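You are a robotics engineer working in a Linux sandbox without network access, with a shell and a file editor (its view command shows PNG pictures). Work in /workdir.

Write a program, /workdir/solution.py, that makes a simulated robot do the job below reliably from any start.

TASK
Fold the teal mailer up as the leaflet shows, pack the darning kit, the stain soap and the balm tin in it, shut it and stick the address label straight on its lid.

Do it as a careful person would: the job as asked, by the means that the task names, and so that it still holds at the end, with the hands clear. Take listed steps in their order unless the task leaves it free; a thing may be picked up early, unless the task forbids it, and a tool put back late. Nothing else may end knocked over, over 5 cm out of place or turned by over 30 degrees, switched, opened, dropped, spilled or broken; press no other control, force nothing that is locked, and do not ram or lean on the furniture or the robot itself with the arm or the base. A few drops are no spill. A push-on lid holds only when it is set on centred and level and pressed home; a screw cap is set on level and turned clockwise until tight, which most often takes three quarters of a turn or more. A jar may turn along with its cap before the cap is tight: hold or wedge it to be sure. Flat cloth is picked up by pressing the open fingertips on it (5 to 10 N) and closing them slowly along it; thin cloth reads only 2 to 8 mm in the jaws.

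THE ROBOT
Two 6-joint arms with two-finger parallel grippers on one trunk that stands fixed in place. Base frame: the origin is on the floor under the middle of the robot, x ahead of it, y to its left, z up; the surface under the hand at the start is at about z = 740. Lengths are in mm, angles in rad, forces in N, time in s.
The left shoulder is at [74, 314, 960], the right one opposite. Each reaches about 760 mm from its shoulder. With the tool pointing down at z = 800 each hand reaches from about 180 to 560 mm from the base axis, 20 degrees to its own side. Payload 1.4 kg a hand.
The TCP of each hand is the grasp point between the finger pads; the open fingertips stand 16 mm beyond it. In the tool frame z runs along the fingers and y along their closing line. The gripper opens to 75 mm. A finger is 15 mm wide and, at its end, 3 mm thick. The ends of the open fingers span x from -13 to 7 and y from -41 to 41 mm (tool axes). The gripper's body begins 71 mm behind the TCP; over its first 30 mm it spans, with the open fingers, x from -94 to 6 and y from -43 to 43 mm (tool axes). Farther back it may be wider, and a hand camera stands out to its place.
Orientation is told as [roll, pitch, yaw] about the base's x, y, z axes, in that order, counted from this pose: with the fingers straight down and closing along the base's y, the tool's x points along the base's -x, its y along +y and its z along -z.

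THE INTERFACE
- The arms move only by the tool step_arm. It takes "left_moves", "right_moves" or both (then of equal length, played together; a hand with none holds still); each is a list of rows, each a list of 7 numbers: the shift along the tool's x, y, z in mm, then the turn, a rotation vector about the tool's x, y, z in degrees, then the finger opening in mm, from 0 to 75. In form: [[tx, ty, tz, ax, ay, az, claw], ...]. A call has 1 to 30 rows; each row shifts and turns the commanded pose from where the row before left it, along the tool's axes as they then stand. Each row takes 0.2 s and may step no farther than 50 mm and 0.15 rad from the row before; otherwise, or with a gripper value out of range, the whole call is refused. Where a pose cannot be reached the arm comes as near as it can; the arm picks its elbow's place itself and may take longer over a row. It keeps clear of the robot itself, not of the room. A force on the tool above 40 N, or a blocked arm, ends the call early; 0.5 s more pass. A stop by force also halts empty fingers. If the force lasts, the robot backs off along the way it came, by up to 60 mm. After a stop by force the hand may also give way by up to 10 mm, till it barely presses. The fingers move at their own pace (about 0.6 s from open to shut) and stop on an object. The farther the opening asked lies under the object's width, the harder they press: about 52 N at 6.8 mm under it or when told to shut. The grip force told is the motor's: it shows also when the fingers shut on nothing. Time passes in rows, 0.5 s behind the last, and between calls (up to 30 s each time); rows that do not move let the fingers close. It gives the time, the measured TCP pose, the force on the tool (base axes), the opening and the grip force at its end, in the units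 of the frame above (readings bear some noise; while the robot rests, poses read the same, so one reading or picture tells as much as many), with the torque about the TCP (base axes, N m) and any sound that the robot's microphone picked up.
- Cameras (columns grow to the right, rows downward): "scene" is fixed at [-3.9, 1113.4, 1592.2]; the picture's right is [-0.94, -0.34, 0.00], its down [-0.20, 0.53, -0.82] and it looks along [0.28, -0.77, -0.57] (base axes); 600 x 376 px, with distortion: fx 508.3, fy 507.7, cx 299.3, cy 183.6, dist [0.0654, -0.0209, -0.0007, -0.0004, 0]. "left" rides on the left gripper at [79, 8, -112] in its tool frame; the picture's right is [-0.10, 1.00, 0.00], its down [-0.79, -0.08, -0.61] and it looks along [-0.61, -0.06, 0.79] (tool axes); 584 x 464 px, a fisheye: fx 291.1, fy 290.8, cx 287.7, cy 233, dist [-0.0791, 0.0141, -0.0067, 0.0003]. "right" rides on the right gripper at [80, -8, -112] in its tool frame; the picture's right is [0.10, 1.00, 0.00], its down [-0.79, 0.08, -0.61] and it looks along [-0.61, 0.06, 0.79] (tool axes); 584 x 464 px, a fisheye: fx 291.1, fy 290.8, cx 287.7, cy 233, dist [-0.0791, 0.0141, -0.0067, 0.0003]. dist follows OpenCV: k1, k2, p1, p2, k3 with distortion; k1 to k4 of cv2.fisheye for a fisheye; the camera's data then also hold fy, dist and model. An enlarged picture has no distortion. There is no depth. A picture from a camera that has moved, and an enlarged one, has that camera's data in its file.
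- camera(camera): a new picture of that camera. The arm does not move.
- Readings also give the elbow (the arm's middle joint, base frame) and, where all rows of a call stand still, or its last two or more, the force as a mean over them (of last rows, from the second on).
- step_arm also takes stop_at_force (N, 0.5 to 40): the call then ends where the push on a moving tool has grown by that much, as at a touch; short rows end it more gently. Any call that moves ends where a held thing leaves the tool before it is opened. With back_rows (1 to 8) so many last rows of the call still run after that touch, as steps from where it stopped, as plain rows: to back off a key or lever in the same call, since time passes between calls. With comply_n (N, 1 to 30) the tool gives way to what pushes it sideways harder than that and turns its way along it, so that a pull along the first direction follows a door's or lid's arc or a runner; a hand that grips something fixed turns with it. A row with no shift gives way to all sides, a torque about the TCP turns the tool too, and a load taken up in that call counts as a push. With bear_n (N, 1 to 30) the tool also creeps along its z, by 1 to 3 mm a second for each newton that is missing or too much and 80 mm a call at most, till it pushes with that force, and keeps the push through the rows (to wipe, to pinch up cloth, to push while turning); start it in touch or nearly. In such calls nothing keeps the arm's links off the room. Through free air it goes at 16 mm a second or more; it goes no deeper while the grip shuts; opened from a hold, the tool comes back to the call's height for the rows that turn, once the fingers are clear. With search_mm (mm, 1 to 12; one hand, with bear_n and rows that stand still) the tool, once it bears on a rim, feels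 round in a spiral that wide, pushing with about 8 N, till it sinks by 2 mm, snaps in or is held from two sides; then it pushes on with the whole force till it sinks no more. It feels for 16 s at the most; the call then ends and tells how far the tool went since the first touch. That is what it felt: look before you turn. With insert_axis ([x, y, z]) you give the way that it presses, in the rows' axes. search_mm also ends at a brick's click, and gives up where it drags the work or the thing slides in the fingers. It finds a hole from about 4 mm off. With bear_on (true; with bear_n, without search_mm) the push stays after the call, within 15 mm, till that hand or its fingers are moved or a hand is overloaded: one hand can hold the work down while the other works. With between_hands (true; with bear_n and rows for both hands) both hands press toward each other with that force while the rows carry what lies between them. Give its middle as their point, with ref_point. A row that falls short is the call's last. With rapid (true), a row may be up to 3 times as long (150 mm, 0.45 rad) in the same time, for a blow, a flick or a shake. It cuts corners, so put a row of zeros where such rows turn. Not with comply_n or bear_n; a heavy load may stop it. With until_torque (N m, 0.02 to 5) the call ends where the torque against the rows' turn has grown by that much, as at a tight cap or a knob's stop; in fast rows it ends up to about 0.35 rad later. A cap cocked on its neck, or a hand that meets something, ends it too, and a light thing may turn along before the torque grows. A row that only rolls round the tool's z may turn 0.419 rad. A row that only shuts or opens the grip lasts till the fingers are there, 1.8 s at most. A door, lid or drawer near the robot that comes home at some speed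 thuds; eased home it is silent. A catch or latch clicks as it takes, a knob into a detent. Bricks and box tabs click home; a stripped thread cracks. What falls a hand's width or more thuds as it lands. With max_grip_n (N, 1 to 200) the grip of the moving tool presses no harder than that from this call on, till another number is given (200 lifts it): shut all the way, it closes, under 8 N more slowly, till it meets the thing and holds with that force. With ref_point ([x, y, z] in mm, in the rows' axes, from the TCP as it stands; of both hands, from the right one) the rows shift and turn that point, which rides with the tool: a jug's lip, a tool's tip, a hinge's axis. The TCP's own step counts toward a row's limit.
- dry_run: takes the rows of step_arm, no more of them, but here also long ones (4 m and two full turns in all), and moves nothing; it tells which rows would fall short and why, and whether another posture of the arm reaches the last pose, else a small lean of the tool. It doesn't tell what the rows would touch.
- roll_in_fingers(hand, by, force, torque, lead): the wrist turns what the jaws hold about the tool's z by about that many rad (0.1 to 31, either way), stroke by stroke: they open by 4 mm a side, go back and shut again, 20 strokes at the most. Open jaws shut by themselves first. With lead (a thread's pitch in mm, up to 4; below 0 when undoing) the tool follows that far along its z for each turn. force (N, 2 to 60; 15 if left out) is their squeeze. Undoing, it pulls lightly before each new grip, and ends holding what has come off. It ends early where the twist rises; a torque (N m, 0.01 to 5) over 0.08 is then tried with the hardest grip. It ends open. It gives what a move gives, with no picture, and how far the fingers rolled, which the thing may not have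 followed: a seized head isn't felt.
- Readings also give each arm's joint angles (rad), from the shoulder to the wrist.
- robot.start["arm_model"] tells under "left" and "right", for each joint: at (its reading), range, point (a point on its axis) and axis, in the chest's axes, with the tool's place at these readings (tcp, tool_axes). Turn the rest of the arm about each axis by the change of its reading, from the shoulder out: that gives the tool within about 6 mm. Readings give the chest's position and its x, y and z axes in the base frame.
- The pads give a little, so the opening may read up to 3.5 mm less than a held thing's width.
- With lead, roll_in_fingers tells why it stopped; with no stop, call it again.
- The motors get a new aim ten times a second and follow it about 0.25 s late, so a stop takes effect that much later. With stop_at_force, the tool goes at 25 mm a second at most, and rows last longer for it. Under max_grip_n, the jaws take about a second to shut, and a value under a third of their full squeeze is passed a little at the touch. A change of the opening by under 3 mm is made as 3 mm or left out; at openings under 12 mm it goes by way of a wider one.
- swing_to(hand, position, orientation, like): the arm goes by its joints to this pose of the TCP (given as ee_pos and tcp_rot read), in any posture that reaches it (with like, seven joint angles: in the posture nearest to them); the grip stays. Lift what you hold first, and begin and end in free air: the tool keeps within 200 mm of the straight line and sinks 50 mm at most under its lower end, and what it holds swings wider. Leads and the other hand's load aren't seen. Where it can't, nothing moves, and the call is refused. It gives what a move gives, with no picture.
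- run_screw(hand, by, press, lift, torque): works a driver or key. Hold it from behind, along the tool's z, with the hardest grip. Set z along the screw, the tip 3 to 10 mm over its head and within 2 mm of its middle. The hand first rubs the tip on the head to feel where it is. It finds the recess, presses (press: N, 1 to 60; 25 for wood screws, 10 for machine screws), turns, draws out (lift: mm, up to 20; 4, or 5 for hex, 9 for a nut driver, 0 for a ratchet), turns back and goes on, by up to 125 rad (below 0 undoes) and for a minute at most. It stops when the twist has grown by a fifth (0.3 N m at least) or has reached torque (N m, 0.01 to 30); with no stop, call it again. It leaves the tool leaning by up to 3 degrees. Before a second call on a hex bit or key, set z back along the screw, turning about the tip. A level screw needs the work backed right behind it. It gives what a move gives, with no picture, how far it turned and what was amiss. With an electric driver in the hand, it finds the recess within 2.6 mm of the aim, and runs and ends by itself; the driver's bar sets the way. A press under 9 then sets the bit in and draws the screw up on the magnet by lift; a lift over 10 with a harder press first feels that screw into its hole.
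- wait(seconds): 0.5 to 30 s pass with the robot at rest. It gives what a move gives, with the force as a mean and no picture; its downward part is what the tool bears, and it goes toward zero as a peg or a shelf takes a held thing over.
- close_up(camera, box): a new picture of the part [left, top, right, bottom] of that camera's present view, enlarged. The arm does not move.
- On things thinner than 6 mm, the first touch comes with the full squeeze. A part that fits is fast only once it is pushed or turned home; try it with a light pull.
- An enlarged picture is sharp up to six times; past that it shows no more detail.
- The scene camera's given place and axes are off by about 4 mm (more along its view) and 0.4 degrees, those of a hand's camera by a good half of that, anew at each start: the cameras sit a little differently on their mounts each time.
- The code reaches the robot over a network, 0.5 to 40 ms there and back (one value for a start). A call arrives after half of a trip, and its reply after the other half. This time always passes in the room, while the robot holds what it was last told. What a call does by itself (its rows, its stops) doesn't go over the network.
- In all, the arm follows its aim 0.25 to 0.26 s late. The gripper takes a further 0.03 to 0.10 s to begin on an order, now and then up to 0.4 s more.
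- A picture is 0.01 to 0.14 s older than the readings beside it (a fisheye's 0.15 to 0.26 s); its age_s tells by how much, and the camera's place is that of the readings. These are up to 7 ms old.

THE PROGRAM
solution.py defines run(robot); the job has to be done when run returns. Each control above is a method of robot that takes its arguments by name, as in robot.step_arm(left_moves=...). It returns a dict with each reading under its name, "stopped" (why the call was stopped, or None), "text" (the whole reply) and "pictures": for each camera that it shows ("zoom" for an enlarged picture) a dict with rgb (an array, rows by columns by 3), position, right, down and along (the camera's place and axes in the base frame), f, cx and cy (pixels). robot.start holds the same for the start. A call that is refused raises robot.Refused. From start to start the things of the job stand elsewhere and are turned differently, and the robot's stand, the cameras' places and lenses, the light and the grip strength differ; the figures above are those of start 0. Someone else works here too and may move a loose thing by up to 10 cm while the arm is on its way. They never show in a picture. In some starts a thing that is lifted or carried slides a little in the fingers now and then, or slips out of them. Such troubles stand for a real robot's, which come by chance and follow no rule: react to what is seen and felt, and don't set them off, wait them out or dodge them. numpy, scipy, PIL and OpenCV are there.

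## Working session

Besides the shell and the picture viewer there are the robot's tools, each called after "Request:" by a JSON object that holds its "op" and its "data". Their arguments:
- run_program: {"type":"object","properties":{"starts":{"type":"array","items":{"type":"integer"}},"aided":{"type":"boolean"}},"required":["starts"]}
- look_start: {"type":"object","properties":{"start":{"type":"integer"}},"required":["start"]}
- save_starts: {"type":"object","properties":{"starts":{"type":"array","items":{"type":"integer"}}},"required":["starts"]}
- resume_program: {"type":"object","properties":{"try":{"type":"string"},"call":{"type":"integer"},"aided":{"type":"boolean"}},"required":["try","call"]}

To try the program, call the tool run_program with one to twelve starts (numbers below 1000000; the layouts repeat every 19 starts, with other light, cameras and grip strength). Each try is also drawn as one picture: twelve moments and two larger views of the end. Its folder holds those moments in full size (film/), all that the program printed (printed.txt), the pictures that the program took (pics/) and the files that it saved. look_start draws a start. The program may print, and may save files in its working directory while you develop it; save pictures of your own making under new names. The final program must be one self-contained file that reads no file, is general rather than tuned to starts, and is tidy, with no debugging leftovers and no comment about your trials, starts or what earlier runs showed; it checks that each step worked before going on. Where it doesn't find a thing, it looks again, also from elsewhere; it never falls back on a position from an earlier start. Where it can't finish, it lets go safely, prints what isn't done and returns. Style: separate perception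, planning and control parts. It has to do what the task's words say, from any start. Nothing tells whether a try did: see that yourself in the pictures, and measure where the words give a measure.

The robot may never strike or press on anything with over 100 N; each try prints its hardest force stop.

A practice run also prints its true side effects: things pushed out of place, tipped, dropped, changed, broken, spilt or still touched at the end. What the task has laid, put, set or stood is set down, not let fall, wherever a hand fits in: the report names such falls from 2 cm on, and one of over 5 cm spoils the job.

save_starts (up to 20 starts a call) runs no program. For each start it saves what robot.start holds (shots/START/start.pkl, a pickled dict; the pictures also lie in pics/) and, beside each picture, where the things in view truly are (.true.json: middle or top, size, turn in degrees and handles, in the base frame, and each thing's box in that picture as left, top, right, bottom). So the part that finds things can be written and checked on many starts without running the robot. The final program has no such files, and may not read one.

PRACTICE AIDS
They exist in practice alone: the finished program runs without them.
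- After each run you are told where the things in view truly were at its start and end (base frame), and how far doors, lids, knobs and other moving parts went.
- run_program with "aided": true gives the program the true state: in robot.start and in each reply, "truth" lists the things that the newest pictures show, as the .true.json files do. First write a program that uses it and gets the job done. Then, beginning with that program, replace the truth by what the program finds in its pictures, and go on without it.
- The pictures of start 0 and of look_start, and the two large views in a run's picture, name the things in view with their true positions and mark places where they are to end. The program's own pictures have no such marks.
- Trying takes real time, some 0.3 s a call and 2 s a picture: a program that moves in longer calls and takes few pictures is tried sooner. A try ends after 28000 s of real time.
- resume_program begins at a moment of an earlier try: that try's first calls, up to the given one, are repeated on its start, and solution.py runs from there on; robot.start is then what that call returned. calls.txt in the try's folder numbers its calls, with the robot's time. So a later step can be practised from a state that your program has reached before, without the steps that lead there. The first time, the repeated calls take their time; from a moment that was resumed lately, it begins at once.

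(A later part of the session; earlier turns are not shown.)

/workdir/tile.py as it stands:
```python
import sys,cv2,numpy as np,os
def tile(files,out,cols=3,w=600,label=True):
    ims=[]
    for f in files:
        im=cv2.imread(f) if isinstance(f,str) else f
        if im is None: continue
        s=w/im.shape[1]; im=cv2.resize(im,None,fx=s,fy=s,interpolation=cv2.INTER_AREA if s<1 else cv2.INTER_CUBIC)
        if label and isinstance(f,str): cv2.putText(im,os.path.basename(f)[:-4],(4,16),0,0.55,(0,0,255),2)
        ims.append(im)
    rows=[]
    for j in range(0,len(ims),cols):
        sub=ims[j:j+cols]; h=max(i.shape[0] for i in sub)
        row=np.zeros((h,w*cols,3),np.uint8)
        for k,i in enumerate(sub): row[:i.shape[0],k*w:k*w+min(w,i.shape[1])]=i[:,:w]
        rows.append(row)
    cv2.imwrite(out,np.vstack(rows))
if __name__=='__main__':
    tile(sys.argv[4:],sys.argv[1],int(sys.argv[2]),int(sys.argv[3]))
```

View /tmp/check.png

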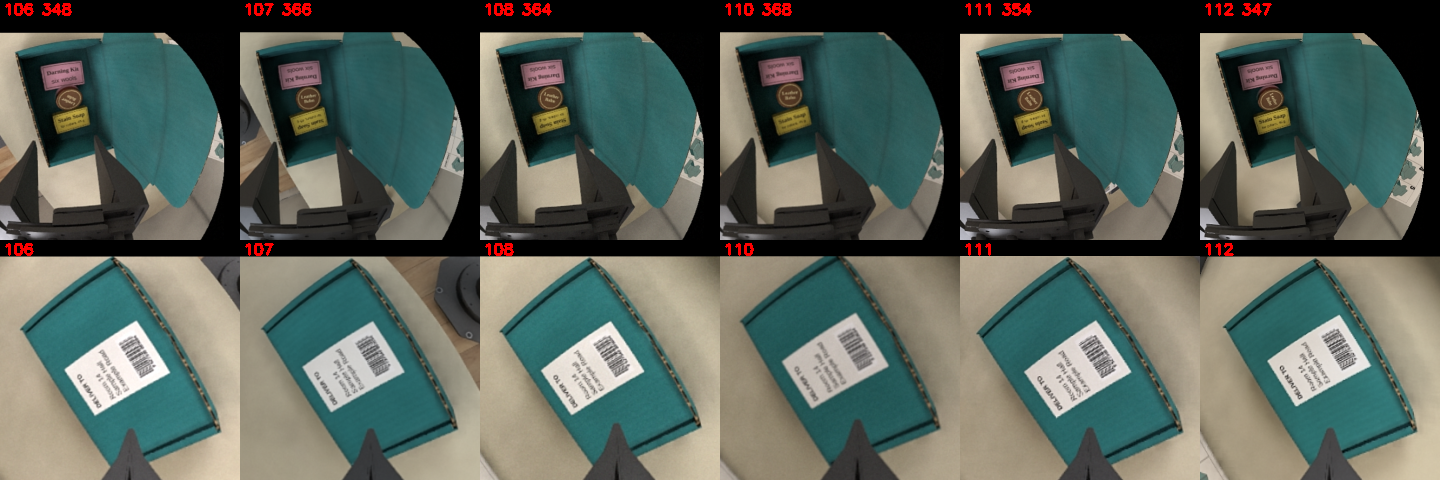

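Request:
{"op": "run_program", "data": {"starts": [113,114,115,116,117,118]}}

```text
start 113: the program ran to its end; ended at 429 s after 198 calls; force stops 0; side effects: none; picture: runs/138_start113/film.png
truly, at the start (base frame, mm): teal mailer middle [269.0, 0.0, 741.0], turned -105.0 degrees; darning kit middle [356.0, 402.0, 748.0], turned 150.0 degrees; teal mailer inside top [273.0, -1.0, 743.0], turned -105.0 degrees; stain soap middle [291.0, 297.0, 748.0], turned 157.0 degrees; balm tin middle [416.0, 283.0, 748.0], turned 138.0 degrees; address label middle [296.0, -418.0, 815.0], turned -76.0 degrees; teal mailer right back ear middle [328.0, -149.0, 741.0], turned to 0.0 degrees (shut 90.0, open 0.0); teal mailer back wall middle [364.0, -25.0, 741.0], turned to -0.0 degrees (shut 90.0, open 0.0); teal mailer right outer wall middle [233.0, -132.0, 741.0], turned to 0.0 degrees (shut 90.0, open 0.0); teal mailer right wall top middle [223.0, -168.0, 741.0], turned to 0.0 degrees (shut 90.0, open 0.0); teal mailer right lid wing middle [426.0, -164.0, 741.0], turned to 0.0 degrees (shut 90.0, open 0.0); teal mailer lid middle [457.0, -51.0, 741.0], turned to -0.0 degrees (shut 90.0, open 0.0); teal mailer right inner wall middle [213.0, -204.0, 741.0], turned to 0.0 degrees (shut 90.0, open 0.0); teal mailer right front ear middle [142.0, -98.0, 741.0], turned to -0.0 degrees (shut 90.0, open 0.0); teal mailer front wall middle [175.0, 26.0, 741.0], turned to 0.0 degrees (shut 90.0, open 0.0); teal mailer left wall top middle [315.0, 169.0, 741.0], turned to 0.0 degrees (shut 90.0, open 0.0)
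truly, at the end (base frame, mm): teal mailer middle [427.0, 0.0, 741.0], turned -93.0 degrees; darning kit middle [356.0, 402.0, 748.0], turned 150.0 degrees; teal mailer inside top [431.0, 0.0, 743.0], turned -93.0 degrees; stain soap middle [424.0, 530.0, 748.0], turned -147.0 degrees; balm tin middle [469.0, 426.0, 748.0], turned 154.0 degrees; address label middle [296.0, -418.0, 815.0], turned -76.0 degrees; label feeder middle [333.0, -409.0, 777.0], turned -76.0 degrees; teal mailer left inner wall middle [437.0, 202.0, 768.0], turned to 0.5 degrees (shut 90.0, open 0.0); teal mailer right inner wall middle [417.0, -211.0, 743.0], turned to 0.6 degrees (shut 90.0, open 0.0); teal mailer right front ear middle [338.0, -125.0, 768.0], turned to 0.9 degrees (shut 90.0, open 0.0); teal mailer left wall top middle [435.0, 174.0, 744.0], turned to 39.2 degrees (shut 90.0, open 0.0); teal mailer left front ear middle [371.0, 103.0, 785.0], turned to 89.0 degrees (shut 90.0, open 0.0); teal mailer right wall top middle [419.0, -175.0, 742.0], turned to 0.7 degrees (shut 90.0, open 0.0); teal mailer left outer wall middle [434.0, 137.0, 742.0], turned to 0.2 degrees (shut 90.0, open 0.0); teal mailer right lid wing middle [499.0, -121.0, 872.0], turned to 0.2 degrees (shut 90.0, open 0.0); teal mailer left lid wing middle [514.0, 113.0, 872.0], turned to -7.8 degrees (shut 90.0, open 0.0)
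truly, parts that move: teal mailer right back ear turns from 90 (shut) to 0 (open) degrees: 0 at the start, -76.9 to 1.3 on the way, -34.2 at the end; teal mailer back wall turns from 90 (shut) to 0 (open) degrees: -0 at the start, -0 to 161.8 on the way, 84.3 at the end; teal mailer right outer wall turns from 90 (shut) to 0 (open) degrees: 0 at the start, 0 to 2.2 on the way, 0.2 at the end; teal mailer right wall top turns from 90 (shut) to 0 (open) degrees: 0 at the start, 0 to 0.8 on the way, 0.7 at the end; teal mailer right lid wing turns from 90 (shut) to 0 (open) degrees: 0 at the start, 0 to 0.2 on the way, 0.2 at the end; teal mailer lid turns from 90 (shut) to 0 (open) degrees: -0 at the start, -8.4 to 12.9 on the way, -0.5 at the end; teal mailer right inner wall turns from 90 (shut) to 0 (open) degrees: 0 at the start, 0 to 0.6 on the way, 0.6 at the end; teal mailer right front ear turns from 90 (shut) to 0 (open) degrees: -0 at the start, -0 to 1.7 on the way, 0.9 at the end
Stopped: the left wall does not close. Not done: folding the left wall, folding the right wall, packing the three items, shutting the lid, sticking the label on.

start 114: the program ran to its end; ended at 927 s after 424 calls; force stops 0; side effects: none; picture: runs/138_start114/film.png
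truly, at the start (base frame, mm): teal mailer middle [302.0, 48.0, 741.0], turned -87.0 degrees; darning kit middle [521.0, 262.0, 748.0], turned 8.0 degrees; teal mailer inside top [306.0, 48.0, 743.0], turned -87.0 degrees; stain soap middle [571.0, 349.0, 748.0], turned -33.0 degrees; balm tin middle [439.0, 378.0, 748.0], turned -126.0 degrees; address label middle [393.0, -392.0, 815.0], turned -81.0 degrees; teal mailer right outer wall middle [308.0, -89.0, 741.0], turned to 0.0 degrees (shut 90.0, open 0.0); teal mailer right front ear middle [211.0, -85.0, 741.0], turned to -0.0 degrees (shut 90.0, open 0.0); teal mailer right wall top middle [310.0, -127.0, 741.0], turned to 0.0 degrees (shut 90.0, open 0.0); teal mailer front wall middle [204.0, 43.0, 741.0], turned to 0.0 degrees (shut 90.0, open 0.0); teal mailer right inner wall middle [311.0, -163.0, 741.0], turned to 0.0 degrees (shut 90.0, open 0.0); teal mailer right back ear middle [404.0, -76.0, 741.0], turned to 0.0 degrees (shut 90.0, open 0.0); teal mailer back wall middle [400.0, 53.0, 741.0], turned to -0.0 degrees (shut 90.0, open 0.0); teal mailer left front ear middle [199.0, 172.0, 741.0], turned to -0.0 degrees (shut 90.0, open 0.0); teal mailer right lid wing middle [502.0, -60.0, 741.0], turned to 0.0 degrees (shut 90.0, open 0.0); teal mailer left outer wall middle [295.0, 185.0, 741.0], turned to 0.0 degrees (shut 90.0, open 0.0)
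truly, at the end (base frame, mm): teal mailer middle [404.0, 27.0, 741.0], turned -94.0 degrees; darning kit middle [405.0, 73.0, 751.0], turned -5.0 degrees; teal mailer inside top [408.0, 27.0, 743.0], turned -94.0 degrees; stain soap middle [400.0, -24.0, 751.0], turned -1.0 degrees; balm tin middle [410.0, 22.0, 751.0], turned 149.0 degrees; address label middle [404.0, 28.0, 809.0], turned -93.0 degrees; label feeder middle [430.0, -386.0, 777.0], turned -81.0 degrees; teal mailer left wall top middle [411.0, 127.0, 810.0], turned to 85.7 degrees (shut 90.0, open 0.0); teal mailer left front ear middle [375.0, 129.0, 775.0], turned to 89.6 degrees (shut 90.0, open 0.0); teal mailer left outer wall middle [411.0, 131.0, 776.0], turned to 89.6 degrees (shut 90.0, open 0.0); teal mailer left inner wall middle [410.0, 123.0, 777.0], turned to 93.7 degrees (shut 90.0, open 0.0); teal mailer left lid wing middle [410.0, 113.0, 782.0], turned to 102.5 degrees (shut 90.0, open 0.0); teal mailer left back ear middle [445.0, 125.0, 774.0], turned to 89.6 degrees (shut 90.0, open 0.0); teal mailer right wall top middle [397.0, -73.0, 809.0], turned to 93.1 degrees (shut 90.0, open 0.0); teal mailer right front ear middle [362.0, -70.0, 775.0], turned to 89.6 degrees (shut 90.0, open 0.0); teal mailer right outer wall middle [397.0, -76.0, 776.0], turned to 89.6 degrees (shut 90.0, open 0.0)
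truly, parts that move: teal mailer right outer wall turns from 90 (shut) to 0 (open) degrees: 0 at the start, -0.3 to 90.4 on the way, 89.6 at the end; teal mailer right front ear turns from 90 (shut) to 0 (open) degrees: -0 at the start, -0 to 151.9 on the way, 89.6 at the end; teal mailer right wall top turns from 90 (shut) to 0 (open) degrees: 0 at the start, 0 to 97.7 on the way, 93.1 at the end; teal mailer front wall turns from 90 (shut) to 0 (open) degrees: 0 at the start, 0 to 90 on the way, 89.3 at the end; teal mailer right inner wall turns from 90 (shut) to 0 (open) degrees: 0 at the start, 0 to 109.3 on the way, 86.3 at the end; teal mailer right back ear turns from 90 (shut) to 0 (open) degrees: 0 at the start, -77.5 to 159.4 on the way, 89.6 at the end; teal mailer back wall turns from 90 (shut) to 0 (open) degrees: -0 at the start, -0 to 161.9 on the way, 91 at the end; teal mailer left front ear turns from 90 (shut) to 0 (open) degrees: -0 at the start, -0 to 153.6 on the way, 89.6 at the end
The mailer is folded, packed, shut and labelled.

start 115: the program ran to its end; ended at 960 s after 447 calls; force stops 0; side effects: none; picture: runs/138_start115/film.png
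truly, at the start (base frame, mm): teal mailer middle [378.0, 95.0, 741.0], turned -81.0 degrees; darning kit middle [455.0, 364.0, 748.0], turned -66.0 degrees; teal mailer inside top [382.0, 96.0, 743.0], turned -81.0 degrees; stain soap middle [536.0, 467.0, 748.0], turned 139.0 degrees; balm tin middle [682.0, 312.0, 748.0], turned -135.0 degrees; address label middle [549.0, -341.0, 815.0], turned -128.0 degrees; teal mailer right front ear middle [303.0, -47.0, 741.0], turned to -0.0 degrees (shut 90.0, open 0.0); teal mailer front wall middle [282.0, 80.0, 741.0], turned to 0.0 degrees (shut 90.0, open 0.0); teal mailer right outer wall middle [400.0, -40.0, 741.0], turned to 0.0 degrees (shut 90.0, open 0.0); teal mailer right wall top middle [405.0, -77.0, 741.0], turned to 0.0 degrees (shut 90.0, open 0.0); teal mailer right inner wall middle [411.0, -114.0, 741.0], turned to 0.0 degrees (shut 90.0, open 0.0); teal mailer right back ear middle [494.0, -17.0, 741.0], turned to 0.0 degrees (shut 90.0, open 0.0); teal mailer left front ear middle [263.0, 208.0, 741.0], turned to -0.0 degrees (shut 90.0, open 0.0); teal mailer back wall middle [475.0, 111.0, 741.0], turned to -0.0 degrees (shut 90.0, open 0.0); teal mailer left outer wall middle [357.0, 231.0, 741.0], turned to 0.0 degrees (shut 90.0, open 0.0); teal mailer left wall top middle [351.0, 268.0, 741.0], turned to 0.0 degrees (shut 90.0, open 0.0)
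truly, at the end (base frame, mm): teal mailer middle [401.0, 29.0, 741.0], turned -95.0 degrees; darning kit middle [408.0, 77.0, 751.0], turned -7.0 degrees; teal mailer inside top [405.0, 28.0, 743.0], turned -95.0 degrees; stain soap middle [399.0, -23.0, 751.0], turned 177.0 degrees; balm tin middle [409.0, 26.0, 751.0], turned 157.0 degrees; address label middle [400.0, 27.0, 809.0], turned -95.0 degrees; teal mailer left wall top middle [409.0, 129.0, 809.0], turned to 92.0 degrees (shut 90.0, open 0.0); teal mailer left front ear middle [374.0, 131.0, 775.0], turned to 89.6 degrees (shut 90.0, open 0.0); teal mailer left outer wall middle [410.0, 132.0, 776.0], turned to 89.6 degrees (shut 90.0, open 0.0); teal mailer left inner wall middle [409.0, 125.0, 776.0], turned to 87.4 degrees (shut 90.0, open 0.0); teal mailer left lid wing middle [409.0, 115.0, 782.0], turned to 102.5 degrees (shut 90.0, open 0.0); label feeder middle [579.0, -364.0, 777.0], turned -128.0 degrees; teal mailer left back ear middle [444.0, 125.0, 774.0], turned to 89.6 degrees (shut 90.0, open 0.0); teal mailer right wall top middle [392.0, -71.0, 809.0], turned to 90.5 degrees (shut 90.0, open 0.0); teal mailer right front ear middle [357.0, -68.0, 775.0], turned to 89.6 degrees (shut 90.0, open 0.0); teal mailer right outer wall middle [392.0, -74.0, 776.0], turned to 89.6 degrees (shut 90.0, open 0.0)
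truly, parts that move: teal mailer right front ear turns from 90 (shut) to 0 (open) degrees: -0 at the start, -0 to 150.9 on the way, 89.6 at the end; teal mailer front wall turns from 90 (shut) to 0 (open) degrees: 0 at the start, 0 to 90.7 on the way, 89.4 at the end; teal mailer right outer wall turns from 90 (shut) to 0 (open) degrees: 0 at the start, -0.5 to 90.4 on the way, 89.6 at the end; teal mailer right wall top turns from 90 (shut) to 0 (open) degrees: 0 at the start, 0 to 98.2 on the way, 90.5 at the end; teal mailer right inner wall turns from 90 (shut) to 0 (open) degrees: 0 at the start, 0 to 109.3 on the way, 88.9 at the end; teal mailer right back ear turns from 90 (shut) to 0 (open) degrees: 0 at the start, -76.2 to 154.7 on the way, 89.6 at the end; teal mailer left front ear turns from 90 (shut) to 0 (open) degrees: -0 at the start, -0 to 156.2 on the way, 89.6 at the end; teal mailer back wall turns from 90 (shut) to 0 (open) degrees: -0 at the start, -0 to 161.6 on the way, 91 at the end
The mailer is folded, packed, shut and labelled.

start 116: the program ran to its end; ended at 901 s after 422 calls; force stops 0; side effects: none; picture: runs/138_start116/film.png
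truly, at the start (base frame, mm): teal mailer middle [359.0, -86.0, 741.0], turned -110.0 degrees; darning kit middle [420.0, 381.0, 748.0], turned 124.0 degrees; teal mailer inside top [363.0, -87.0, 743.0], turned -110.0 degrees; stain soap middle [612.0, 243.0, 748.0], turned 100.0 degrees; balm tin middle [288.0, 271.0, 748.0], turned 31.0 degrees; address label middle [436.0, -468.0, 815.0], turned -112.0 degrees; teal mailer right outer wall middle [311.0, -215.0, 741.0], turned to 0.0 degrees (shut 90.0, open 0.0); teal mailer right front ear middle [224.0, -173.0, 741.0], turned to -0.0 degrees (shut 90.0, open 0.0); teal mailer front wall middle [268.0, -52.0, 741.0], turned to 0.0 degrees (shut 90.0, open 0.0); teal mailer right wall top middle [298.0, -250.0, 741.0], turned to 0.0 degrees (shut 90.0, open 0.0); teal mailer left front ear middle [314.0, 69.0, 741.0], turned to -0.0 degrees (shut 90.0, open 0.0); teal mailer right back ear middle [405.0, -240.0, 741.0], turned to 0.0 degrees (shut 90.0, open 0.0); teal mailer right inner wall middle [285.0, -284.0, 741.0], turned to 0.0 degrees (shut 90.0, open 0.0); teal mailer back wall middle [451.0, -120.0, 741.0], turned to -0.0 degrees (shut 90.0, open 0.0); teal mailer left inner wall middle [433.0, 112.0, 741.0], turned to 0.0 degrees (shut 90.0, open 0.0); teal mailer left wall top middle [420.0, 78.0, 741.0], turned to 0.0 degrees (shut 90.0, open 0.0)
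truly, at the end (base frame, mm): teal mailer middle [399.0, 31.0, 741.0], turned -92.0 degrees; stain soap middle [389.0, -17.0, 751.0], turned 175.0 degrees; address label middle [400.0, 30.0, 809.0], turned -92.0 degrees; label feeder middle [471.0, -482.0, 777.0], turned -112.0 degrees; teal mailer left wall top middle [402.0, 131.0, 809.0], turned to 92.0 degrees (shut 90.0, open 0.0); teal mailer left front ear middle [366.0, 133.0, 775.0], turned to 89.6 degrees (shut 90.0, open 0.0); teal mailer left outer wall middle [402.0, 135.0, 776.0], turned to 89.6 degrees (shut 90.0, open 0.0); teal mailer left inner wall middle [402.0, 128.0, 776.0], turned to 87.4 degrees (shut 90.0, open 0.0); teal mailer left lid wing middle [402.0, 118.0, 782.0], turned to 102.5 degrees (shut 90.0, open 0.0); teal mailer left back ear middle [437.0, 130.0, 774.0], turned to 89.6 degrees (shut 90.0, open 0.0); teal mailer right wall top middle [395.0, -69.0, 809.0], turned to 92.7 degrees (shut 90.0, open 0.0); teal mailer right front ear middle [360.0, -68.0, 775.0], turned to 89.6 degrees (shut 90.0, open 0.0); teal mailer right outer wall middle [395.0, -72.0, 776.0], turned to 89.6 degrees (shut 90.0, open 0.0); teal mailer right inner wall middle [395.0, -65.0, 776.0], turned to 86.7 degrees (shut 90.0, open 0.0); teal mailer front wall middle [334.0, 34.0, 775.0], turned to 89.4 degrees (shut 90.0, open 0.0); teal mailer right lid wing middle [396.0, -55.0, 782.0], turned to 103.2 degrees (shut 90.0, open 0.0)
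truly, parts that move: teal mailer right outer wall turns from 90 (shut) to 0 (open) degrees: 0 at the start, -2.1 to 90.4 on the way, 89.6 at the end; teal mailer right front ear turns from 90 (shut) to 0 (open) degrees: -0 at the start, -0 to 150.6 on the way, 89.6 at the end; teal mailer front wall turns from 90 (shut) to 0 (open) degrees: 0 at the start, 0 to 89.5 on the way, 89.4 at the end; teal mailer right wall top turns from 90 (shut) to 0 (open) degrees: 0 at the start, 0 to 98.2 on the way, 92.7 at the end; teal mailer left front ear turns from 90 (shut) to 0 (open) degrees: -0 at the start, -0 to 156.8 on the way, 89.6 at the end; teal mailer right back ear turns from 90 (shut) to 0 (open) degrees: 0 at the start, -77.3 to 162.1 on the way, 89.6 at the end; teal mailer right inner wall turns from 90 (shut) to 0 (open) degrees: 0 at the start, 0 to 106.9 on the way, 86.7 at the end; teal mailer back wall turns from 90 (shut) to 0 (open) degrees: -0 at the start, -0 to 161.9 on the way, 91 at the end
The mailer is folded, packed, shut and labelled.

start 117: the program ran to its end; ended at 885 s after 419 calls; force stops 0; side effects: none; picture: runs/138_start117/film.png
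truly, at the start (base frame, mm): teal mailer middle [234.0, -29.0, 741.0], turned -102.0 degrees; darning kit middle [418.0, 192.0, 748.0], turned -132.0 degrees; teal mailer inside top [238.0, -30.0, 743.0], turned -102.0 degrees; stain soap middle [255.0, 275.0, 748.0], turned -137.0 degrees; balm tin middle [379.0, 354.0, 748.0], turned 83.0 degrees; address label middle [465.0, -410.0, 815.0], turned -82.0 degrees; teal mailer left inner wall middle [278.0, 178.0, 741.0], turned to 0.0 degrees (shut 90.0, open 0.0); teal mailer left wall top middle [270.0, 142.0, 741.0], turned to 0.0 degrees (shut 90.0, open 0.0); teal mailer left back ear middle [356.0, 77.0, 741.0], turned to 0.0 degrees (shut 90.0, open 0.0); teal mailer left outer wall middle [263.0, 106.0, 741.0], turned to 0.0 degrees (shut 90.0, open 0.0); teal mailer back wall middle [331.0, -49.0, 741.0], turned to -0.0 degrees (shut 90.0, open 0.0); teal mailer right back ear middle [303.0, -175.0, 741.0], turned to 0.0 degrees (shut 90.0, open 0.0); teal mailer right lid wing middle [401.0, -184.0, 741.0], turned to 0.0 degrees (shut 90.0, open 0.0); teal mailer lid middle [425.0, -69.0, 741.0], turned to -0.0 degrees (shut 90.0, open 0.0); teal mailer right outer wall middle [206.0, -163.0, 741.0], turned to 0.0 degrees (shut 90.0, open 0.0); teal mailer left lid wing middle [450.0, 46.0, 741.0], turned to 0.0 degrees (shut 90.0, open 0.0)
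truly, at the end (base frame, mm): teal mailer middle [397.0, 30.0, 741.0], turned -94.0 degrees; darning kit middle [401.0, 80.0, 751.0], turned 174.0 degrees; teal mailer inside top [401.0, 30.0, 743.0], turned -94.0 degrees; stain soap middle [392.0, -17.0, 751.0], turned 179.0 degrees; address label middle [397.0, 28.0, 809.0], turned -94.0 degrees; label feeder middle [502.0, -405.0, 777.0], turned -82.0 degrees; teal mailer left wall top middle [404.0, 130.0, 809.0], turned to 91.3 degrees (shut 90.0, open 0.0); teal mailer left front ear middle [369.0, 133.0, 775.0], turned to 89.6 degrees (shut 90.0, open 0.0); teal mailer left outer wall middle [404.0, 134.0, 776.0], turned to 89.6 degrees (shut 90.0, open 0.0); teal mailer left inner wall middle [404.0, 126.0, 776.0], turned to 88.1 degrees (shut 90.0, open 0.0); teal mailer left lid wing middle [403.0, 116.0, 782.0], turned to 102.6 degrees (shut 90.0, open 0.0); teal mailer left back ear middle [439.0, 128.0, 774.0], turned to 89.6 degrees (shut 90.0, open 0.0); teal mailer right wall top middle [389.0, -70.0, 810.0], turned to 89.7 degrees (shut 90.0, open 0.0); teal mailer right front ear middle [354.0, -67.0, 775.0], turned to 89.6 degrees (shut 90.0, open 0.0); teal mailer right outer wall middle [389.0, -73.0, 776.0], turned to 89.6 degrees (shut 90.0, open 0.0); teal mailer right inner wall middle [389.0, -66.0, 776.0], turned to 89.7 degrees (shut 90.0, open 0.0)
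truly, parts that move: teal mailer left inner wall turns from 90 (shut) to 0 (open) degrees: 0 at the start, 0 to 111 on the way, 88.1 at the end; teal mailer left wall top turns from 90 (shut) to 0 (open) degrees: 0 at the start, 0 to 97.9 on the way, 91.3 at the end; teal mailer left back ear turns from 90 (shut) to 0 (open) degrees: 0 at the start, -76.8 to 147.5 on the way, 89.6 at the end; teal mailer left outer wall turns from 90 (shut) to 0 (open) degrees: 0 at the start, -0.1 to 90.4 on the way, 89.6 at the end; teal mailer back wall turns from 90 (shut) to 0 (open) degrees: -0 at the start, -0 to 161.8 on the way, 91 at the end; teal mailer right back ear turns from 90 (shut) to 0 (open) degrees: 0 at the start, -76.8 to 169.5 on the way, 89.6 at the end; teal mailer right lid wing turns from 90 (shut) to 0 (open) degrees: 0 at the start, 0 to 172 on the way, 103.2 at the end; teal mailer lid turns from 90 (shut) to 0 (open) degrees: -0 at the start, -8.6 to 91.1 on the way, 91.1 at the end
The mailer is folded, packed, shut and labelled.

start 118: the program ran to its end; ended at 920 s after 412 calls; force stops 0; side effects: none; picture: runs/138_start118/film.png
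truly, at the start (base frame, mm): teal mailer middle [416.0, 38.0, 741.0], turned -67.0 degrees; darning kit middle [591.0, 381.0, 748.0], turned -79.0 degrees; teal mailer inside top [420.0, 40.0, 743.0], turned -67.0 degrees; stain soap middle [446.0, 438.0, 748.0], turned -119.0 degrees; balm tin middle [291.0, 355.0, 748.0], turned 161.0 degrees; address label middle [555.0, -268.0, 815.0], turned -75.0 degrees; teal mailer front wall middle [326.0, 0.0, 741.0], turned to 0.0 degrees (shut 90.0, open 0.0); teal mailer right front ear middle [377.0, -118.0, 741.0], turned to -0.0 degrees (shut 90.0, open 0.0); teal mailer left inner wall middle [333.0, 233.0, 741.0], turned to 0.0 degrees (shut 90.0, open 0.0); teal mailer left front ear middle [277.0, 119.0, 741.0], turned to -0.0 degrees (shut 90.0, open 0.0); teal mailer left wall top middle [348.0, 199.0, 741.0], turned to 0.0 degrees (shut 90.0, open 0.0); teal mailer left outer wall middle [362.0, 165.0, 741.0], turned to 0.0 degrees (shut 90.0, open 0.0); teal mailer left back ear middle [455.0, 195.0, 741.0], turned to 0.0 degrees (shut 90.0, open 0.0); teal mailer right outer wall middle [469.0, -88.0, 741.0], turned to 0.0 degrees (shut 90.0, open 0.0); teal mailer right wall top middle [484.0, -123.0, 741.0], turned to 0.0 degrees (shut 90.0, open 0.0); teal mailer right inner wall middle [498.0, -156.0, 741.0], turned to 0.0 degrees (shut 90.0, open 0.0)
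truly, at the end (base frame, mm): teal mailer middle [391.0, 24.0, 741.0], turned -94.0 degrees; darning kit middle [391.0, 73.0, 751.0], turned -4.0 degrees; teal mailer inside top [395.0, 23.0, 743.0], turned -94.0 degrees; address label middle [394.0, 23.0, 809.0], turned -94.0 degrees; teal mailer left wall top middle [398.0, 124.0, 809.0], turned to 91.6 degrees (shut 90.0, open 0.0); teal mailer left front ear middle [362.0, 126.0, 775.0], turned to 89.6 degrees (shut 90.0, open 0.0); teal mailer left outer wall middle [398.0, 127.0, 776.0], turned to 89.6 degrees (shut 90.0, open 0.0); teal mailer left inner wall middle [398.0, 120.0, 776.0], turned to 87.8 degrees (shut 90.0, open 0.0); teal mailer left lid wing middle [397.0, 110.0, 782.0], turned to 102.5 degrees (shut 90.0, open 0.0); teal mailer left back ear middle [432.0, 121.0, 774.0], turned to 89.6 degrees (shut 90.0, open 0.0); teal mailer right wall top middle [383.0, -76.0, 809.0], turned to 92.5 degrees (shut 90.0, open 0.0); teal mailer right outer wall middle [383.0, -80.0, 776.0], turned to 89.6 degrees (shut 90.0, open 0.0); teal mailer right inner wall middle [384.0, -72.0, 776.0], turned to 86.9 degrees (shut 90.0, open 0.0); teal mailer right lid wing middle [385.0, -62.0, 782.0], turned to 103.2 degrees (shut 90.0, open 0.0); label feeder middle [591.0, -258.0, 777.0], turned -75.0 degrees; teal mailer right back ear middle [418.0, -79.0, 774.0], turned to 89.6 degrees (shut 90.0, open 0.0)
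truly, parts that move: teal mailer front wall turns from 90 (shut) to 0 (open) degrees: 0 at the start, 0 to 90.6 on the way, 89.4 at the end; teal mailer right front ear turns from 90 (shut) to 0 (open) degrees: -0 at the start, -0 to 152.4 on the way, 89.6 at the end; teal mailer left inner wall turns from 90 (shut) to 0 (open) degrees: 0 at the start, 0 to 104.8 on the way, 87.8 at the end; teal mailer left front ear turns from 90 (shut) to 0 (open) degrees: -0 at the start, -0 to 150.3 on the way, 89.6 at the end; teal mailer left wall top turns from 90 (shut) to 0 (open) degrees: 0 at the start, 0 to 97.7 on the way, 91.6 at the end; teal mailer left outer wall turns from 90 (shut) to 0 (open) degrees: 0 at the start, -5.1 to 90.4 on the way, 89.6 at the end; teal mailer left back ear turns from 90 (shut) to 0 (open) degrees: 0 at the start, -77 to 156.1 on the way, 89.6 at the end; teal mailer right outer wall turns from 90 (shut) to 0 (open) degrees: 0 at the start, 0 to 90.4 on the way, 89.6 at the end
The mailer is folded, packed, shut and labelled.
```

```bash
cd /workdir && ls runs/138_start113/pics/*.png | tail -9 | xargs -n1 basename | tr '\n' ' '; tail -48 runs/138_start113/calls.txt | awk '{printf "%s:%s:%s ",$1,$2,substr($4,1,4)}'; python3 tile.py /tmp/a.png 3 480 $(ls runs/138_start113/pics/*.png | tail -6) runs/138_start113/film/{09,10,11}*; sed -n '/^def under_flap_ways/,/^def roll_ways/p' src/plans.py
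```

```text
181_left.png 189_left.png 191_left.png 201_left.png 203_left.png 206_left.png 216_left.png 218_left.png 228_left.png 151:328.1:wait 152:331.2:step 153:333.5:step 154:333.5:came 155:336.3:step 156:336.3:came 157:340.2:step 158:341.4:step 159:343.5:step 160:345.4:step 161:347.3:step 162:351.5:step 163:354.0:step 164:355.7:step 165:355.7:came 166:360.3:step 167:360.3:came 168:364.9:step 169:364.9:came 170:369.3:step 171:370.4:step 172:372.5:step 173:374.4:step 174:376.4:step 175:380.5:step 176:383.0:step 177:384.6:step 178:384.7:came 179:387.9:step 180:387.9:came 181:391.9:step 182:393.0:step 183:395.1:step 184:397.0:step 185:399.0:step 186:403.1:step 187:405.6:step 188:407.2:step 189:407.2:came 190:409.3:step 191:415.2:step 192:416.9:step 193:417.9:step 194:419.8:step 195:422.3:step 196:423.9:step 197:425.8:step 198:428.7:step def under_flap_ways(hand):
    """The outer finger goes under the side flap, while the other hand tips the mailer."""
    R, (x, low) = rot(EZ, 15) @ slanted(10, 52), ((-28, 12) if hand == 'left' else (-10, 33))
    return [Way(tip_at(p, R, 0, 37.5), 75) for p in ((x, 270, 100), (x, 262, low), (x, 225, low), (-14, 198, 33))]


def raise_flap_ways():
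    """The ways that break the outer wall's crease, and those that lead away."""
    def way(outer, tilt, x, reach, forward, force):
        R = rot(EY, -forward) @ slanted(0, tilt)
        return Way(tip_at(flap_point(outer, 0, reach, 2) + (x, 0, 0), R, 0, 37.5), 75, flap_push(outer, force))
    return ([way(22, 55, -12, 27, 10, 2), way(36, 55, -14, 25, 12, 3), way(55, 44, -22, 30, 24, 2),
             way(72, 32, -25, 35, 24, 2), way(92, 24, -25, 35, 24, 2)],
            [way(70, 35, -25, 40, 24, 0), way(45, 48, -25, 45, 24, 0), way(36, 50, -25, 110, 10, 0)])


def roll_ways(outer=34.0):
```

View /tmp/a.png

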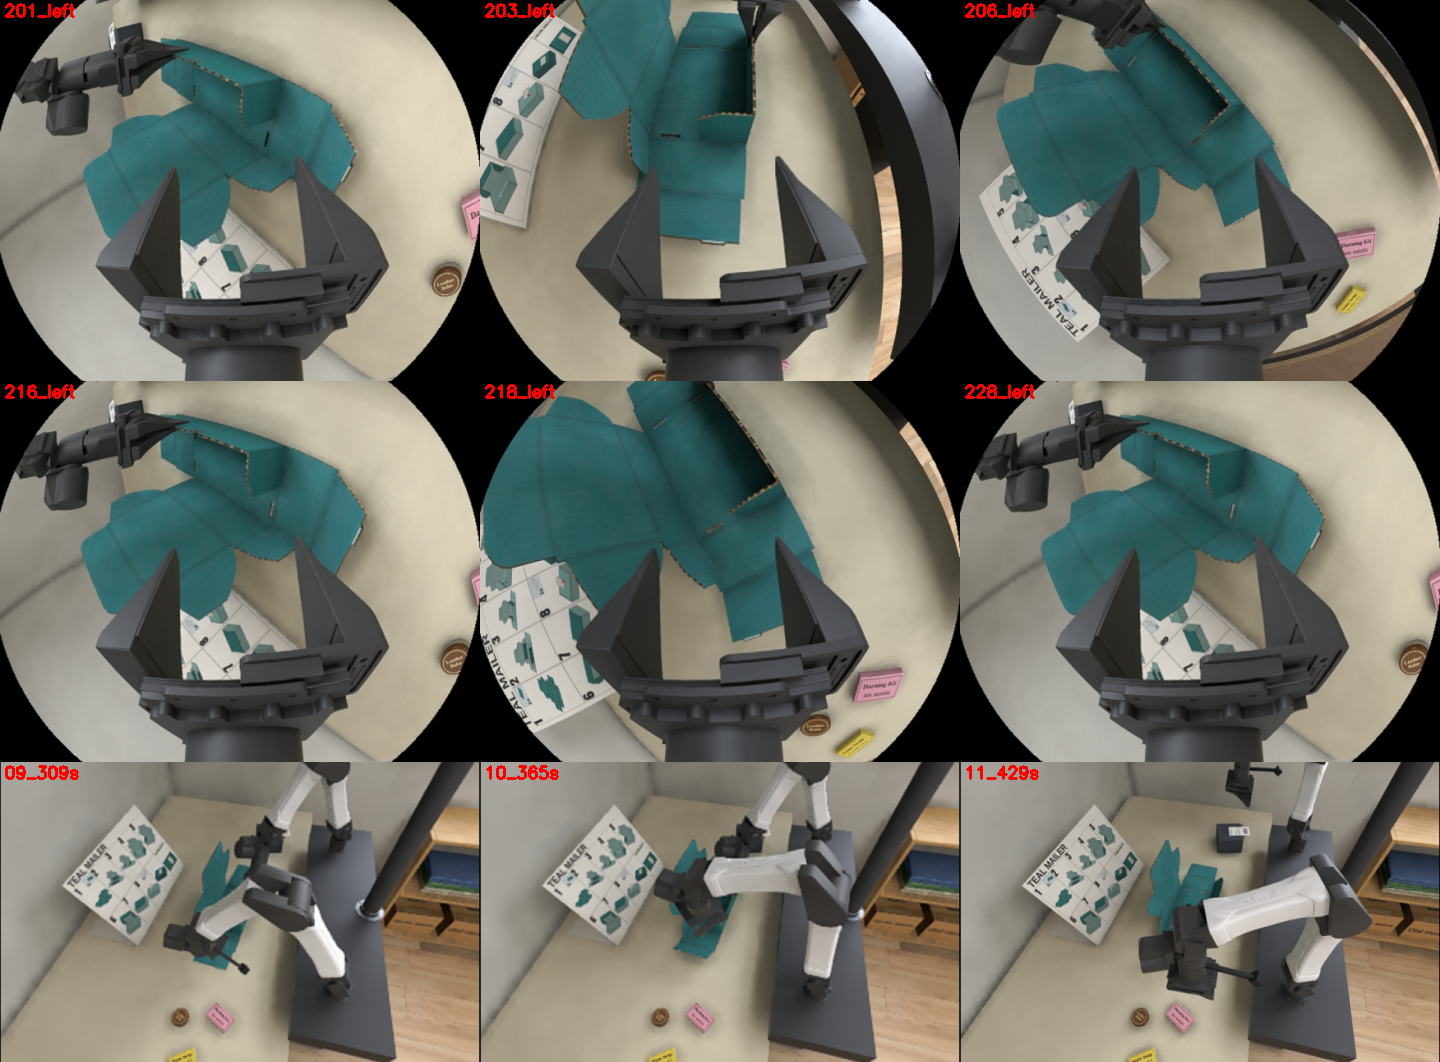

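```bash
cd /workdir && ls runs/138_start113/pics/*.png | tail -16 | head -10 | xargs -n1 basename | tr '\n' ' '; sed -n 120,156p runs/138_start113/calls.txt | awk '{printf "%s:%s:%s ",$1,$2,substr($4,1,4)}'; python3 tile.py /tmp/a.png 3 480 $(ls runs/138_start113/pics/*.png | tail -12 | head -6); sed -n '/^def ear_ways/,/^def flap_point/p' src/plans.py;  sed -n '/^def ear_angle/,/^def /p;/^def fold_by_edge/,/^def /p' src/*.py
```

```text
122_right.png 125_right.png 137_right.png 139_right.png 156_right.png 158_right.png 172_left.png 181_left.png 189_left.png 191_left.png 120:237.2:step 121:240.4:step 122:241.9:step 123:245.0:step 124:248.9:step 125:253.3:step 126:253.3:came 127:257.2:step 128:257.3:came 129:261.1:step 130:262.5:step 131:270.1:step 132:273.9:step 133:276.6:step 134:279.2:step 135:282.1:step 136:282.8:step 137:285.7:step 138:287.3:step 139:289.9:step 140:289.9:came 141:291.9:step 142:293.5:step 143:297.8:step 144:306.3:wait 145:308.9:step 146:310.7:step 147:310.7:came 148:312.1:step 149:314.2:step 150:319.6:step 151:328.1:wait 152:331.2:step 153:333.5:step 154:333.5:came 155:336.3:step 156:336.3:came def ear_ways(wall):
    """The ways to an ear, through its fold and away again; the finger lifts the back ear, lest it drag on the base."""
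    if wall == 'front':
        approach = [ear_way(wall, -45, 90, 90), ear_way(wall, -45, 75, 30), ear_way(wall, -45, 54)]
        fold = [ear_way(wall, a) for a in (-10, 20, 50, 75, 100, 125, 145, 165)]
    else:
        round_it = [Way(tip_at(p, slanted(15, 52)), 0)
                    for p in ((60, 230, 60), (136, 186, 28), (132, 126, 17), (98, 129, 17), (74, 136, 16))]
        approach = round_it[:3]
        fold = round_it[3:] + [ear_way(wall, a, reach, z, force=force) for a, reach, z, force in (
            (15, 40, 15, 3), (35, 42, 16, 5), (50, 43, 17, 5), (75, 43, 18, 5), (100, 42, 17, 4), (125, 42, 15, 3),
            (145, 42, 14, 2), (162, 42, 14, 2))]
    away = [ear_way(wall, a) for a in (135, 110, 85)] + [ear_way(wall, 70, off=15), ear_way(wall, 70, 60, 70, 70)]
    return approach, fold, away


def flap_point(outer, inner, reach, under):
def fold_by_edge(view, mailer, name, angles, corners=slice(2, 6)):
    """A fold's angle, from where the panel's brown cut edge stands out against the teal; None where it does not."""
    outline = PANELS[name][3][corners]
    edge = np.vstack([np.linspace(a, b, 14) for a, b in zip(outline, outline[1:])])[4:-4]
    redness = view.red / (view.rgb[..., 1] + 12.0)

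    def contrast(angle):
        T = mailer.T @ panel_pose(name, mailer.folds | {name: angle})
        before, on, behind = (sample(redness, view.project(apply(T, edge + d * EZ))) for d in (-6, 0, 6))
        return np.clip(on - np.maximum(before, behind), -0.1, 0.25).mean()

    best = max(angles, key=contrast)
    return best if contrast(best) > 0.02 else None


def ear_angle(view, mailer, name):
def ear_angle(view, mailer, name):
    """An ear's angle by its cut edge; else by whether it stands out of the outline, with 70 where it does not."""
    def agreement(angle):
        hit, miss = Silhouette(view, mailer.changed(folds={name: angle}).poses()).verdict()
        return hit.sum() - miss.sum() + 4 * (angle > 0)

    angle = fold_by_edge(view, mailer, name, range(-45, 116, 2))
    return max((70, -5, -20, -35), key=agreement) if angle is None else angle
import numpy as np
from survey import *
from folding import *

ANY_LEAN = (20, 0, 35, 48, -15)


class Packer(Surveyor, Folder):
    """Handles the three items, with the left hand."""

    def obstacles(self, name):
        flat = self.fold('back') < 20
        return self.room.fixed() + self.room.loose(name) + ([] if flat else self.room.mailer.blocks())

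    def grip_for(self, name, leans):
        return best_grip(self.mover.arms, name, self.room.items[name], leans, self.obstacles(name))

    def look_at_item(self, name, view=None):
        """Updates an item's pose from the view, else from above it, else by a search; gives how far off it was."""
        before = self.room.items[name]
        T, misfit = (None, np.inf) if view is None else fit_solid([view], name, before)
        if misfit > 3:
            T, misfit = fit_solid([self.view_from('left', before[:3, 3], (260, 360), (50, 90))], name, before)
        T = T if misfit < 4 else self.search('left', name)
        turn = 0 if name == 'balm tin' else wrap(heading(T) - heading(before), 180)
        self.room.items[name] = pose(T[:3, 3], rot(EZ, heading(before) + turn))
        return np.hypot(*gap(before, self.room.items[name]))

    def holds(self, name):
        return -7 < self.mover['left'].width - ITEMS[name][1] < 5

    def take(self, name, leans):
        """Picks an item up; gives the hand's lean, or None where none of the leans will do."""
        wide = ITEMS[name][1] + 22
        for attempt in range(6):
            grip = self.grip_for(name, leans)
            if grip is None:
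                return None
            lean, yaw = grip
            self.travel('left', self.room.items[name] @ item_way(lean, 65, yaw=yaw).T, wide, rest=2)
            above = self.mover['left'].aim
            if self.look_at_item(name, self.eyes.take('left')) > 12 or self.mover['left'].aim is not above:
                continue
            down = placed(self.room.items[name], 'left', [item_way(lean, z, yaw=yaw) for z in (30, 0)])
            self.mover.go('left', down, speed=80, rest=1)
            self.mover.go('left', Way(opening=0), rest=6, max_grip_n=14)
            self.mover.go('left', [down[0], above], speed=80, rest=1)
            if self.holds(name):
                self.room.taken = name, lean, self.room.items.pop(name) @ pose(R=rot(EZ, yaw))
                return lean
            self.mover.go('left', [down[1], Way(opening=wide), above], speed=80)
        raise Trouble(f'the {name} cannot be picked up')

    def still_holds(self, name):
        """Where the item has slipped out of the jaws, finds it again."""
        if self.holds(name):
            return True
        self.room.taken = None
        self.mover.go('left', Way(opening=60))
        self.room.items[name] = self.search('left', name)
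        return False

    def put(self, name, lean, T, height):
        """Sets the held item down at T from above, and lifts the jaws off it; tells whether it got there."""
        self.mover.go('left', T @ item_way(lean, height).T, rest=1)
        if not self.still_holds(name):
            return False
        self.mover.go('left', placed(T, 'left', [item_way(lean, 20), item_way(lean, -2)]), speed=60, rest=2)
        self.mover.go('left', Way(opening=ITEMS[name][1] + 9), rest=2)
        self.room.items[name], self.room.taken = levelled(T), None
        self.mover.go('left', placed(T, 'left', [item_way(lean, 24), item_way(lean, height)]), speed=60)
        return True

    def put_back(self):
        """Returns an item that is in the hand to where it was taken from."""
        if self.room.taken is not None:
            name, lean, T = self.room.taken
            self.travel('left', T @ item_way(lean, 50).T, margin=20)
            self.put(name, lean, T, 50)

    def rake(self, name):
        """Draws an item that lies too far off nearer."""
        T, arms = self.room.items[name], self.mover.arms
        out = (T[:3, 3] - arms['left'].chain.point[0]) * (1, 1, 0)
        options = []
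        for turn, size in ((0, ITEMS[name][0]), (90, ITEMS[name][1]), (180, ITEMS[name][0]), (270, ITEMS[name][1])):
            frame = T @ pose(R=rot(EZ, turn))
            if frame[:3, 0] @ unit(out) > 0.5:
                options += [placed(frame, 'left', rake_ways(size / 2, lean)) for lean in (36, 44, 52)]
        blocks = self.room.fixed()
        ways = max(options, key=lambda ways: min(room_for(arms, 'left', ways, blocks), 12))
        if np.linalg.norm(out) < 400 or room_for(arms, 'left', ways, blocks) < 0:
            raise Trouble(f'the {name} is out of reach')
        self.travel('left', ways[0].T, ways[0].opening)
        self.mover.go('left', ways[1:], speed=60)
        self.room.items[name] = shifted(T, ways[2].T[:3, 3] - ways[1].T[:3, 3])
        self.look_at_item(name)

    def park(self, name, busy):
        """Lays an item on a free spot, clear of the busy balls, from where it is easy to pack."""
        for attempt in range(5):
            lean = self.take(name, ANY_LEAN)
            if lean is None:
                self.rake(name)
                continue
            spot = parking_spot(self.mover.arms, self.room, name, lean, busy)
            self.travel('left', spot @ item_way(lean, 50).T, margin=20)
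            if self.put(name, lean, spot, 50):
                return
        raise Trouble(f'the {name} cannot be moved aside')

    def make_room(self):
        """Plans where the mailer lies for each stage, and moves the items that would be in the way or hard to pack."""
        self.places, busy = plan_places(self.mover.arms, self.room)
        for name in sorted(ITEMS, key=lambda name: self.grip_for(name, ANY_LEAN) is None):
            if self.room.distance(name, busy) < 12 or self.grip_for(name, PACKING[name][1]) is None:
                self.park(name, busy)
        self.mover.go('left', Way(), max_grip_n=200)

    def in_box(self, name):
        """Where an item lies in the box; None while it is outside."""
        place = apply(inv(self.room.mailer.T), self.room.items[name][:3, 3])
        return place if (np.abs(place[:2]) < (62, 94)).all() else None

    def look_into_box(self):
        """Finds the box anew, and the items that should be in it."""
        packed, before = [name for name in self.room.items if self.in_box(name) is not None], self.room.mailer.T
        views = self.inspect('left', {'lid': 4}, slopes=(70, 88)).views
        for name in packed:
            expected = self.room.mailer.T @ inv(before) @ self.room.items[name]
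            T, misfit = fit_solid(views, name, expected, 70, partly=True)
            self.room.items[name] = T if misfit < 8 else self.search('left', name)

    def shove_aside(self, name):
        """Pushes a packed item toward its wall, as far as the lid's wing allows."""
        width = ITEMS[name][1]
        for attempt in range(2):
            place = self.in_box(name)
            if place is None or not 10 < abs(place[1]) < CLEAR_OF_WINGS - width / 2 - 5:
                return
            ways = shove_ways(*place[:2], width)
            self.reach('left', ways[:2])
            self.follow('left', ways[2:4], speed=40, rest=2)
            self.follow('left', ways[4:], speed=80)
            shoved = pose((0, np.sign(place[1]) * (CLEAR_OF_WINGS - width / 2), CARD))
            self.room.items[name] = self.room.mailer.T @ shoved
            self.look_into_box()

    def place_in_box(self, name):
        """Where to set an item down; the tin goes in the middle between the other two."""
        spot, others = PACKING[name][0], {other: self.in_box(other) for other in PACKING if other != name}
        if name == 'balm tin' and all(place is not None for place in others.values()):
            edges = [place[1] - np.sign(place[1]) * ITEMS[other][1] / 2 for other, place in others.items()]
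            spot = shifted(spot, (0, np.clip(np.mean(edges), -14, 8) - spot[1, 3], 0))
        return spot

    def pack_item(self, name):
        for attempt in range(6):
            if self.in_box(name) is not None:
                return
            lean = self.take(name, PACKING[name][1])
            if lean is None:
                self.park(name, STAGES['pack'].balls(self.mover.arms, self.room.mailer.T))
                continue
            spot = self.place_in_box(name)
            self.approach({'left': Way(shifted(spot @ item_way(lean, 100).T, (-10, 90, 0)))}, {'lid': 4}, margin=20)
            if self.put(name, lean, self.room.mailer.T @ spot, 90):
                self.look_into_box()
        raise Trouble(f'the {name} cannot be packed')

    def pack(self):
        self.rest('right')
        self.carry('left', 'pack', 2)
        self.follow('left', [Way(push=NO_PUSH), Way(opening=40)])
        self.follow('left', wall_hold_way(105))
        self.look_into_box()
        for name in PACKING:
            self.pack_item(name)
            if name != 'balm tin':
                self.shove_aside(name)
        self.room.items.clear()
        self.mover.go('left', Way(), max_grip_n=200)
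import numpy as np
from geom import *
from mailer import *
from things import *


class Way:
    """A waypoint: the tool's true pose, its opening and the force it exerts; what is left out stays as it was."""

    def __init__(self, T=None, opening=None, push=None):
        self.T, self.opening, self.push = T, opening, None if push is None else np.array(push, float)

    def after(self, last):
        return Way(last.T if self.T is None else self.T, last.opening if self.opening is None else self.opening,
                   last.push if self.push is None else self.push)

    def toward(self, other, share):
        return Way(blend(self.T, other.T, share), self.opening + share * (other.opening - self.opening),
                   self.push + share * (other.push - self.push))


# Ways are laid out in the mailer's frame for a hand that works on its left side; placed() mirrors them for the right.
UPRIGHT = tool_axes(-EZ, -EX)
NO_PUSH = (0, 0, 0)


def placed(T, hand, ways):
```

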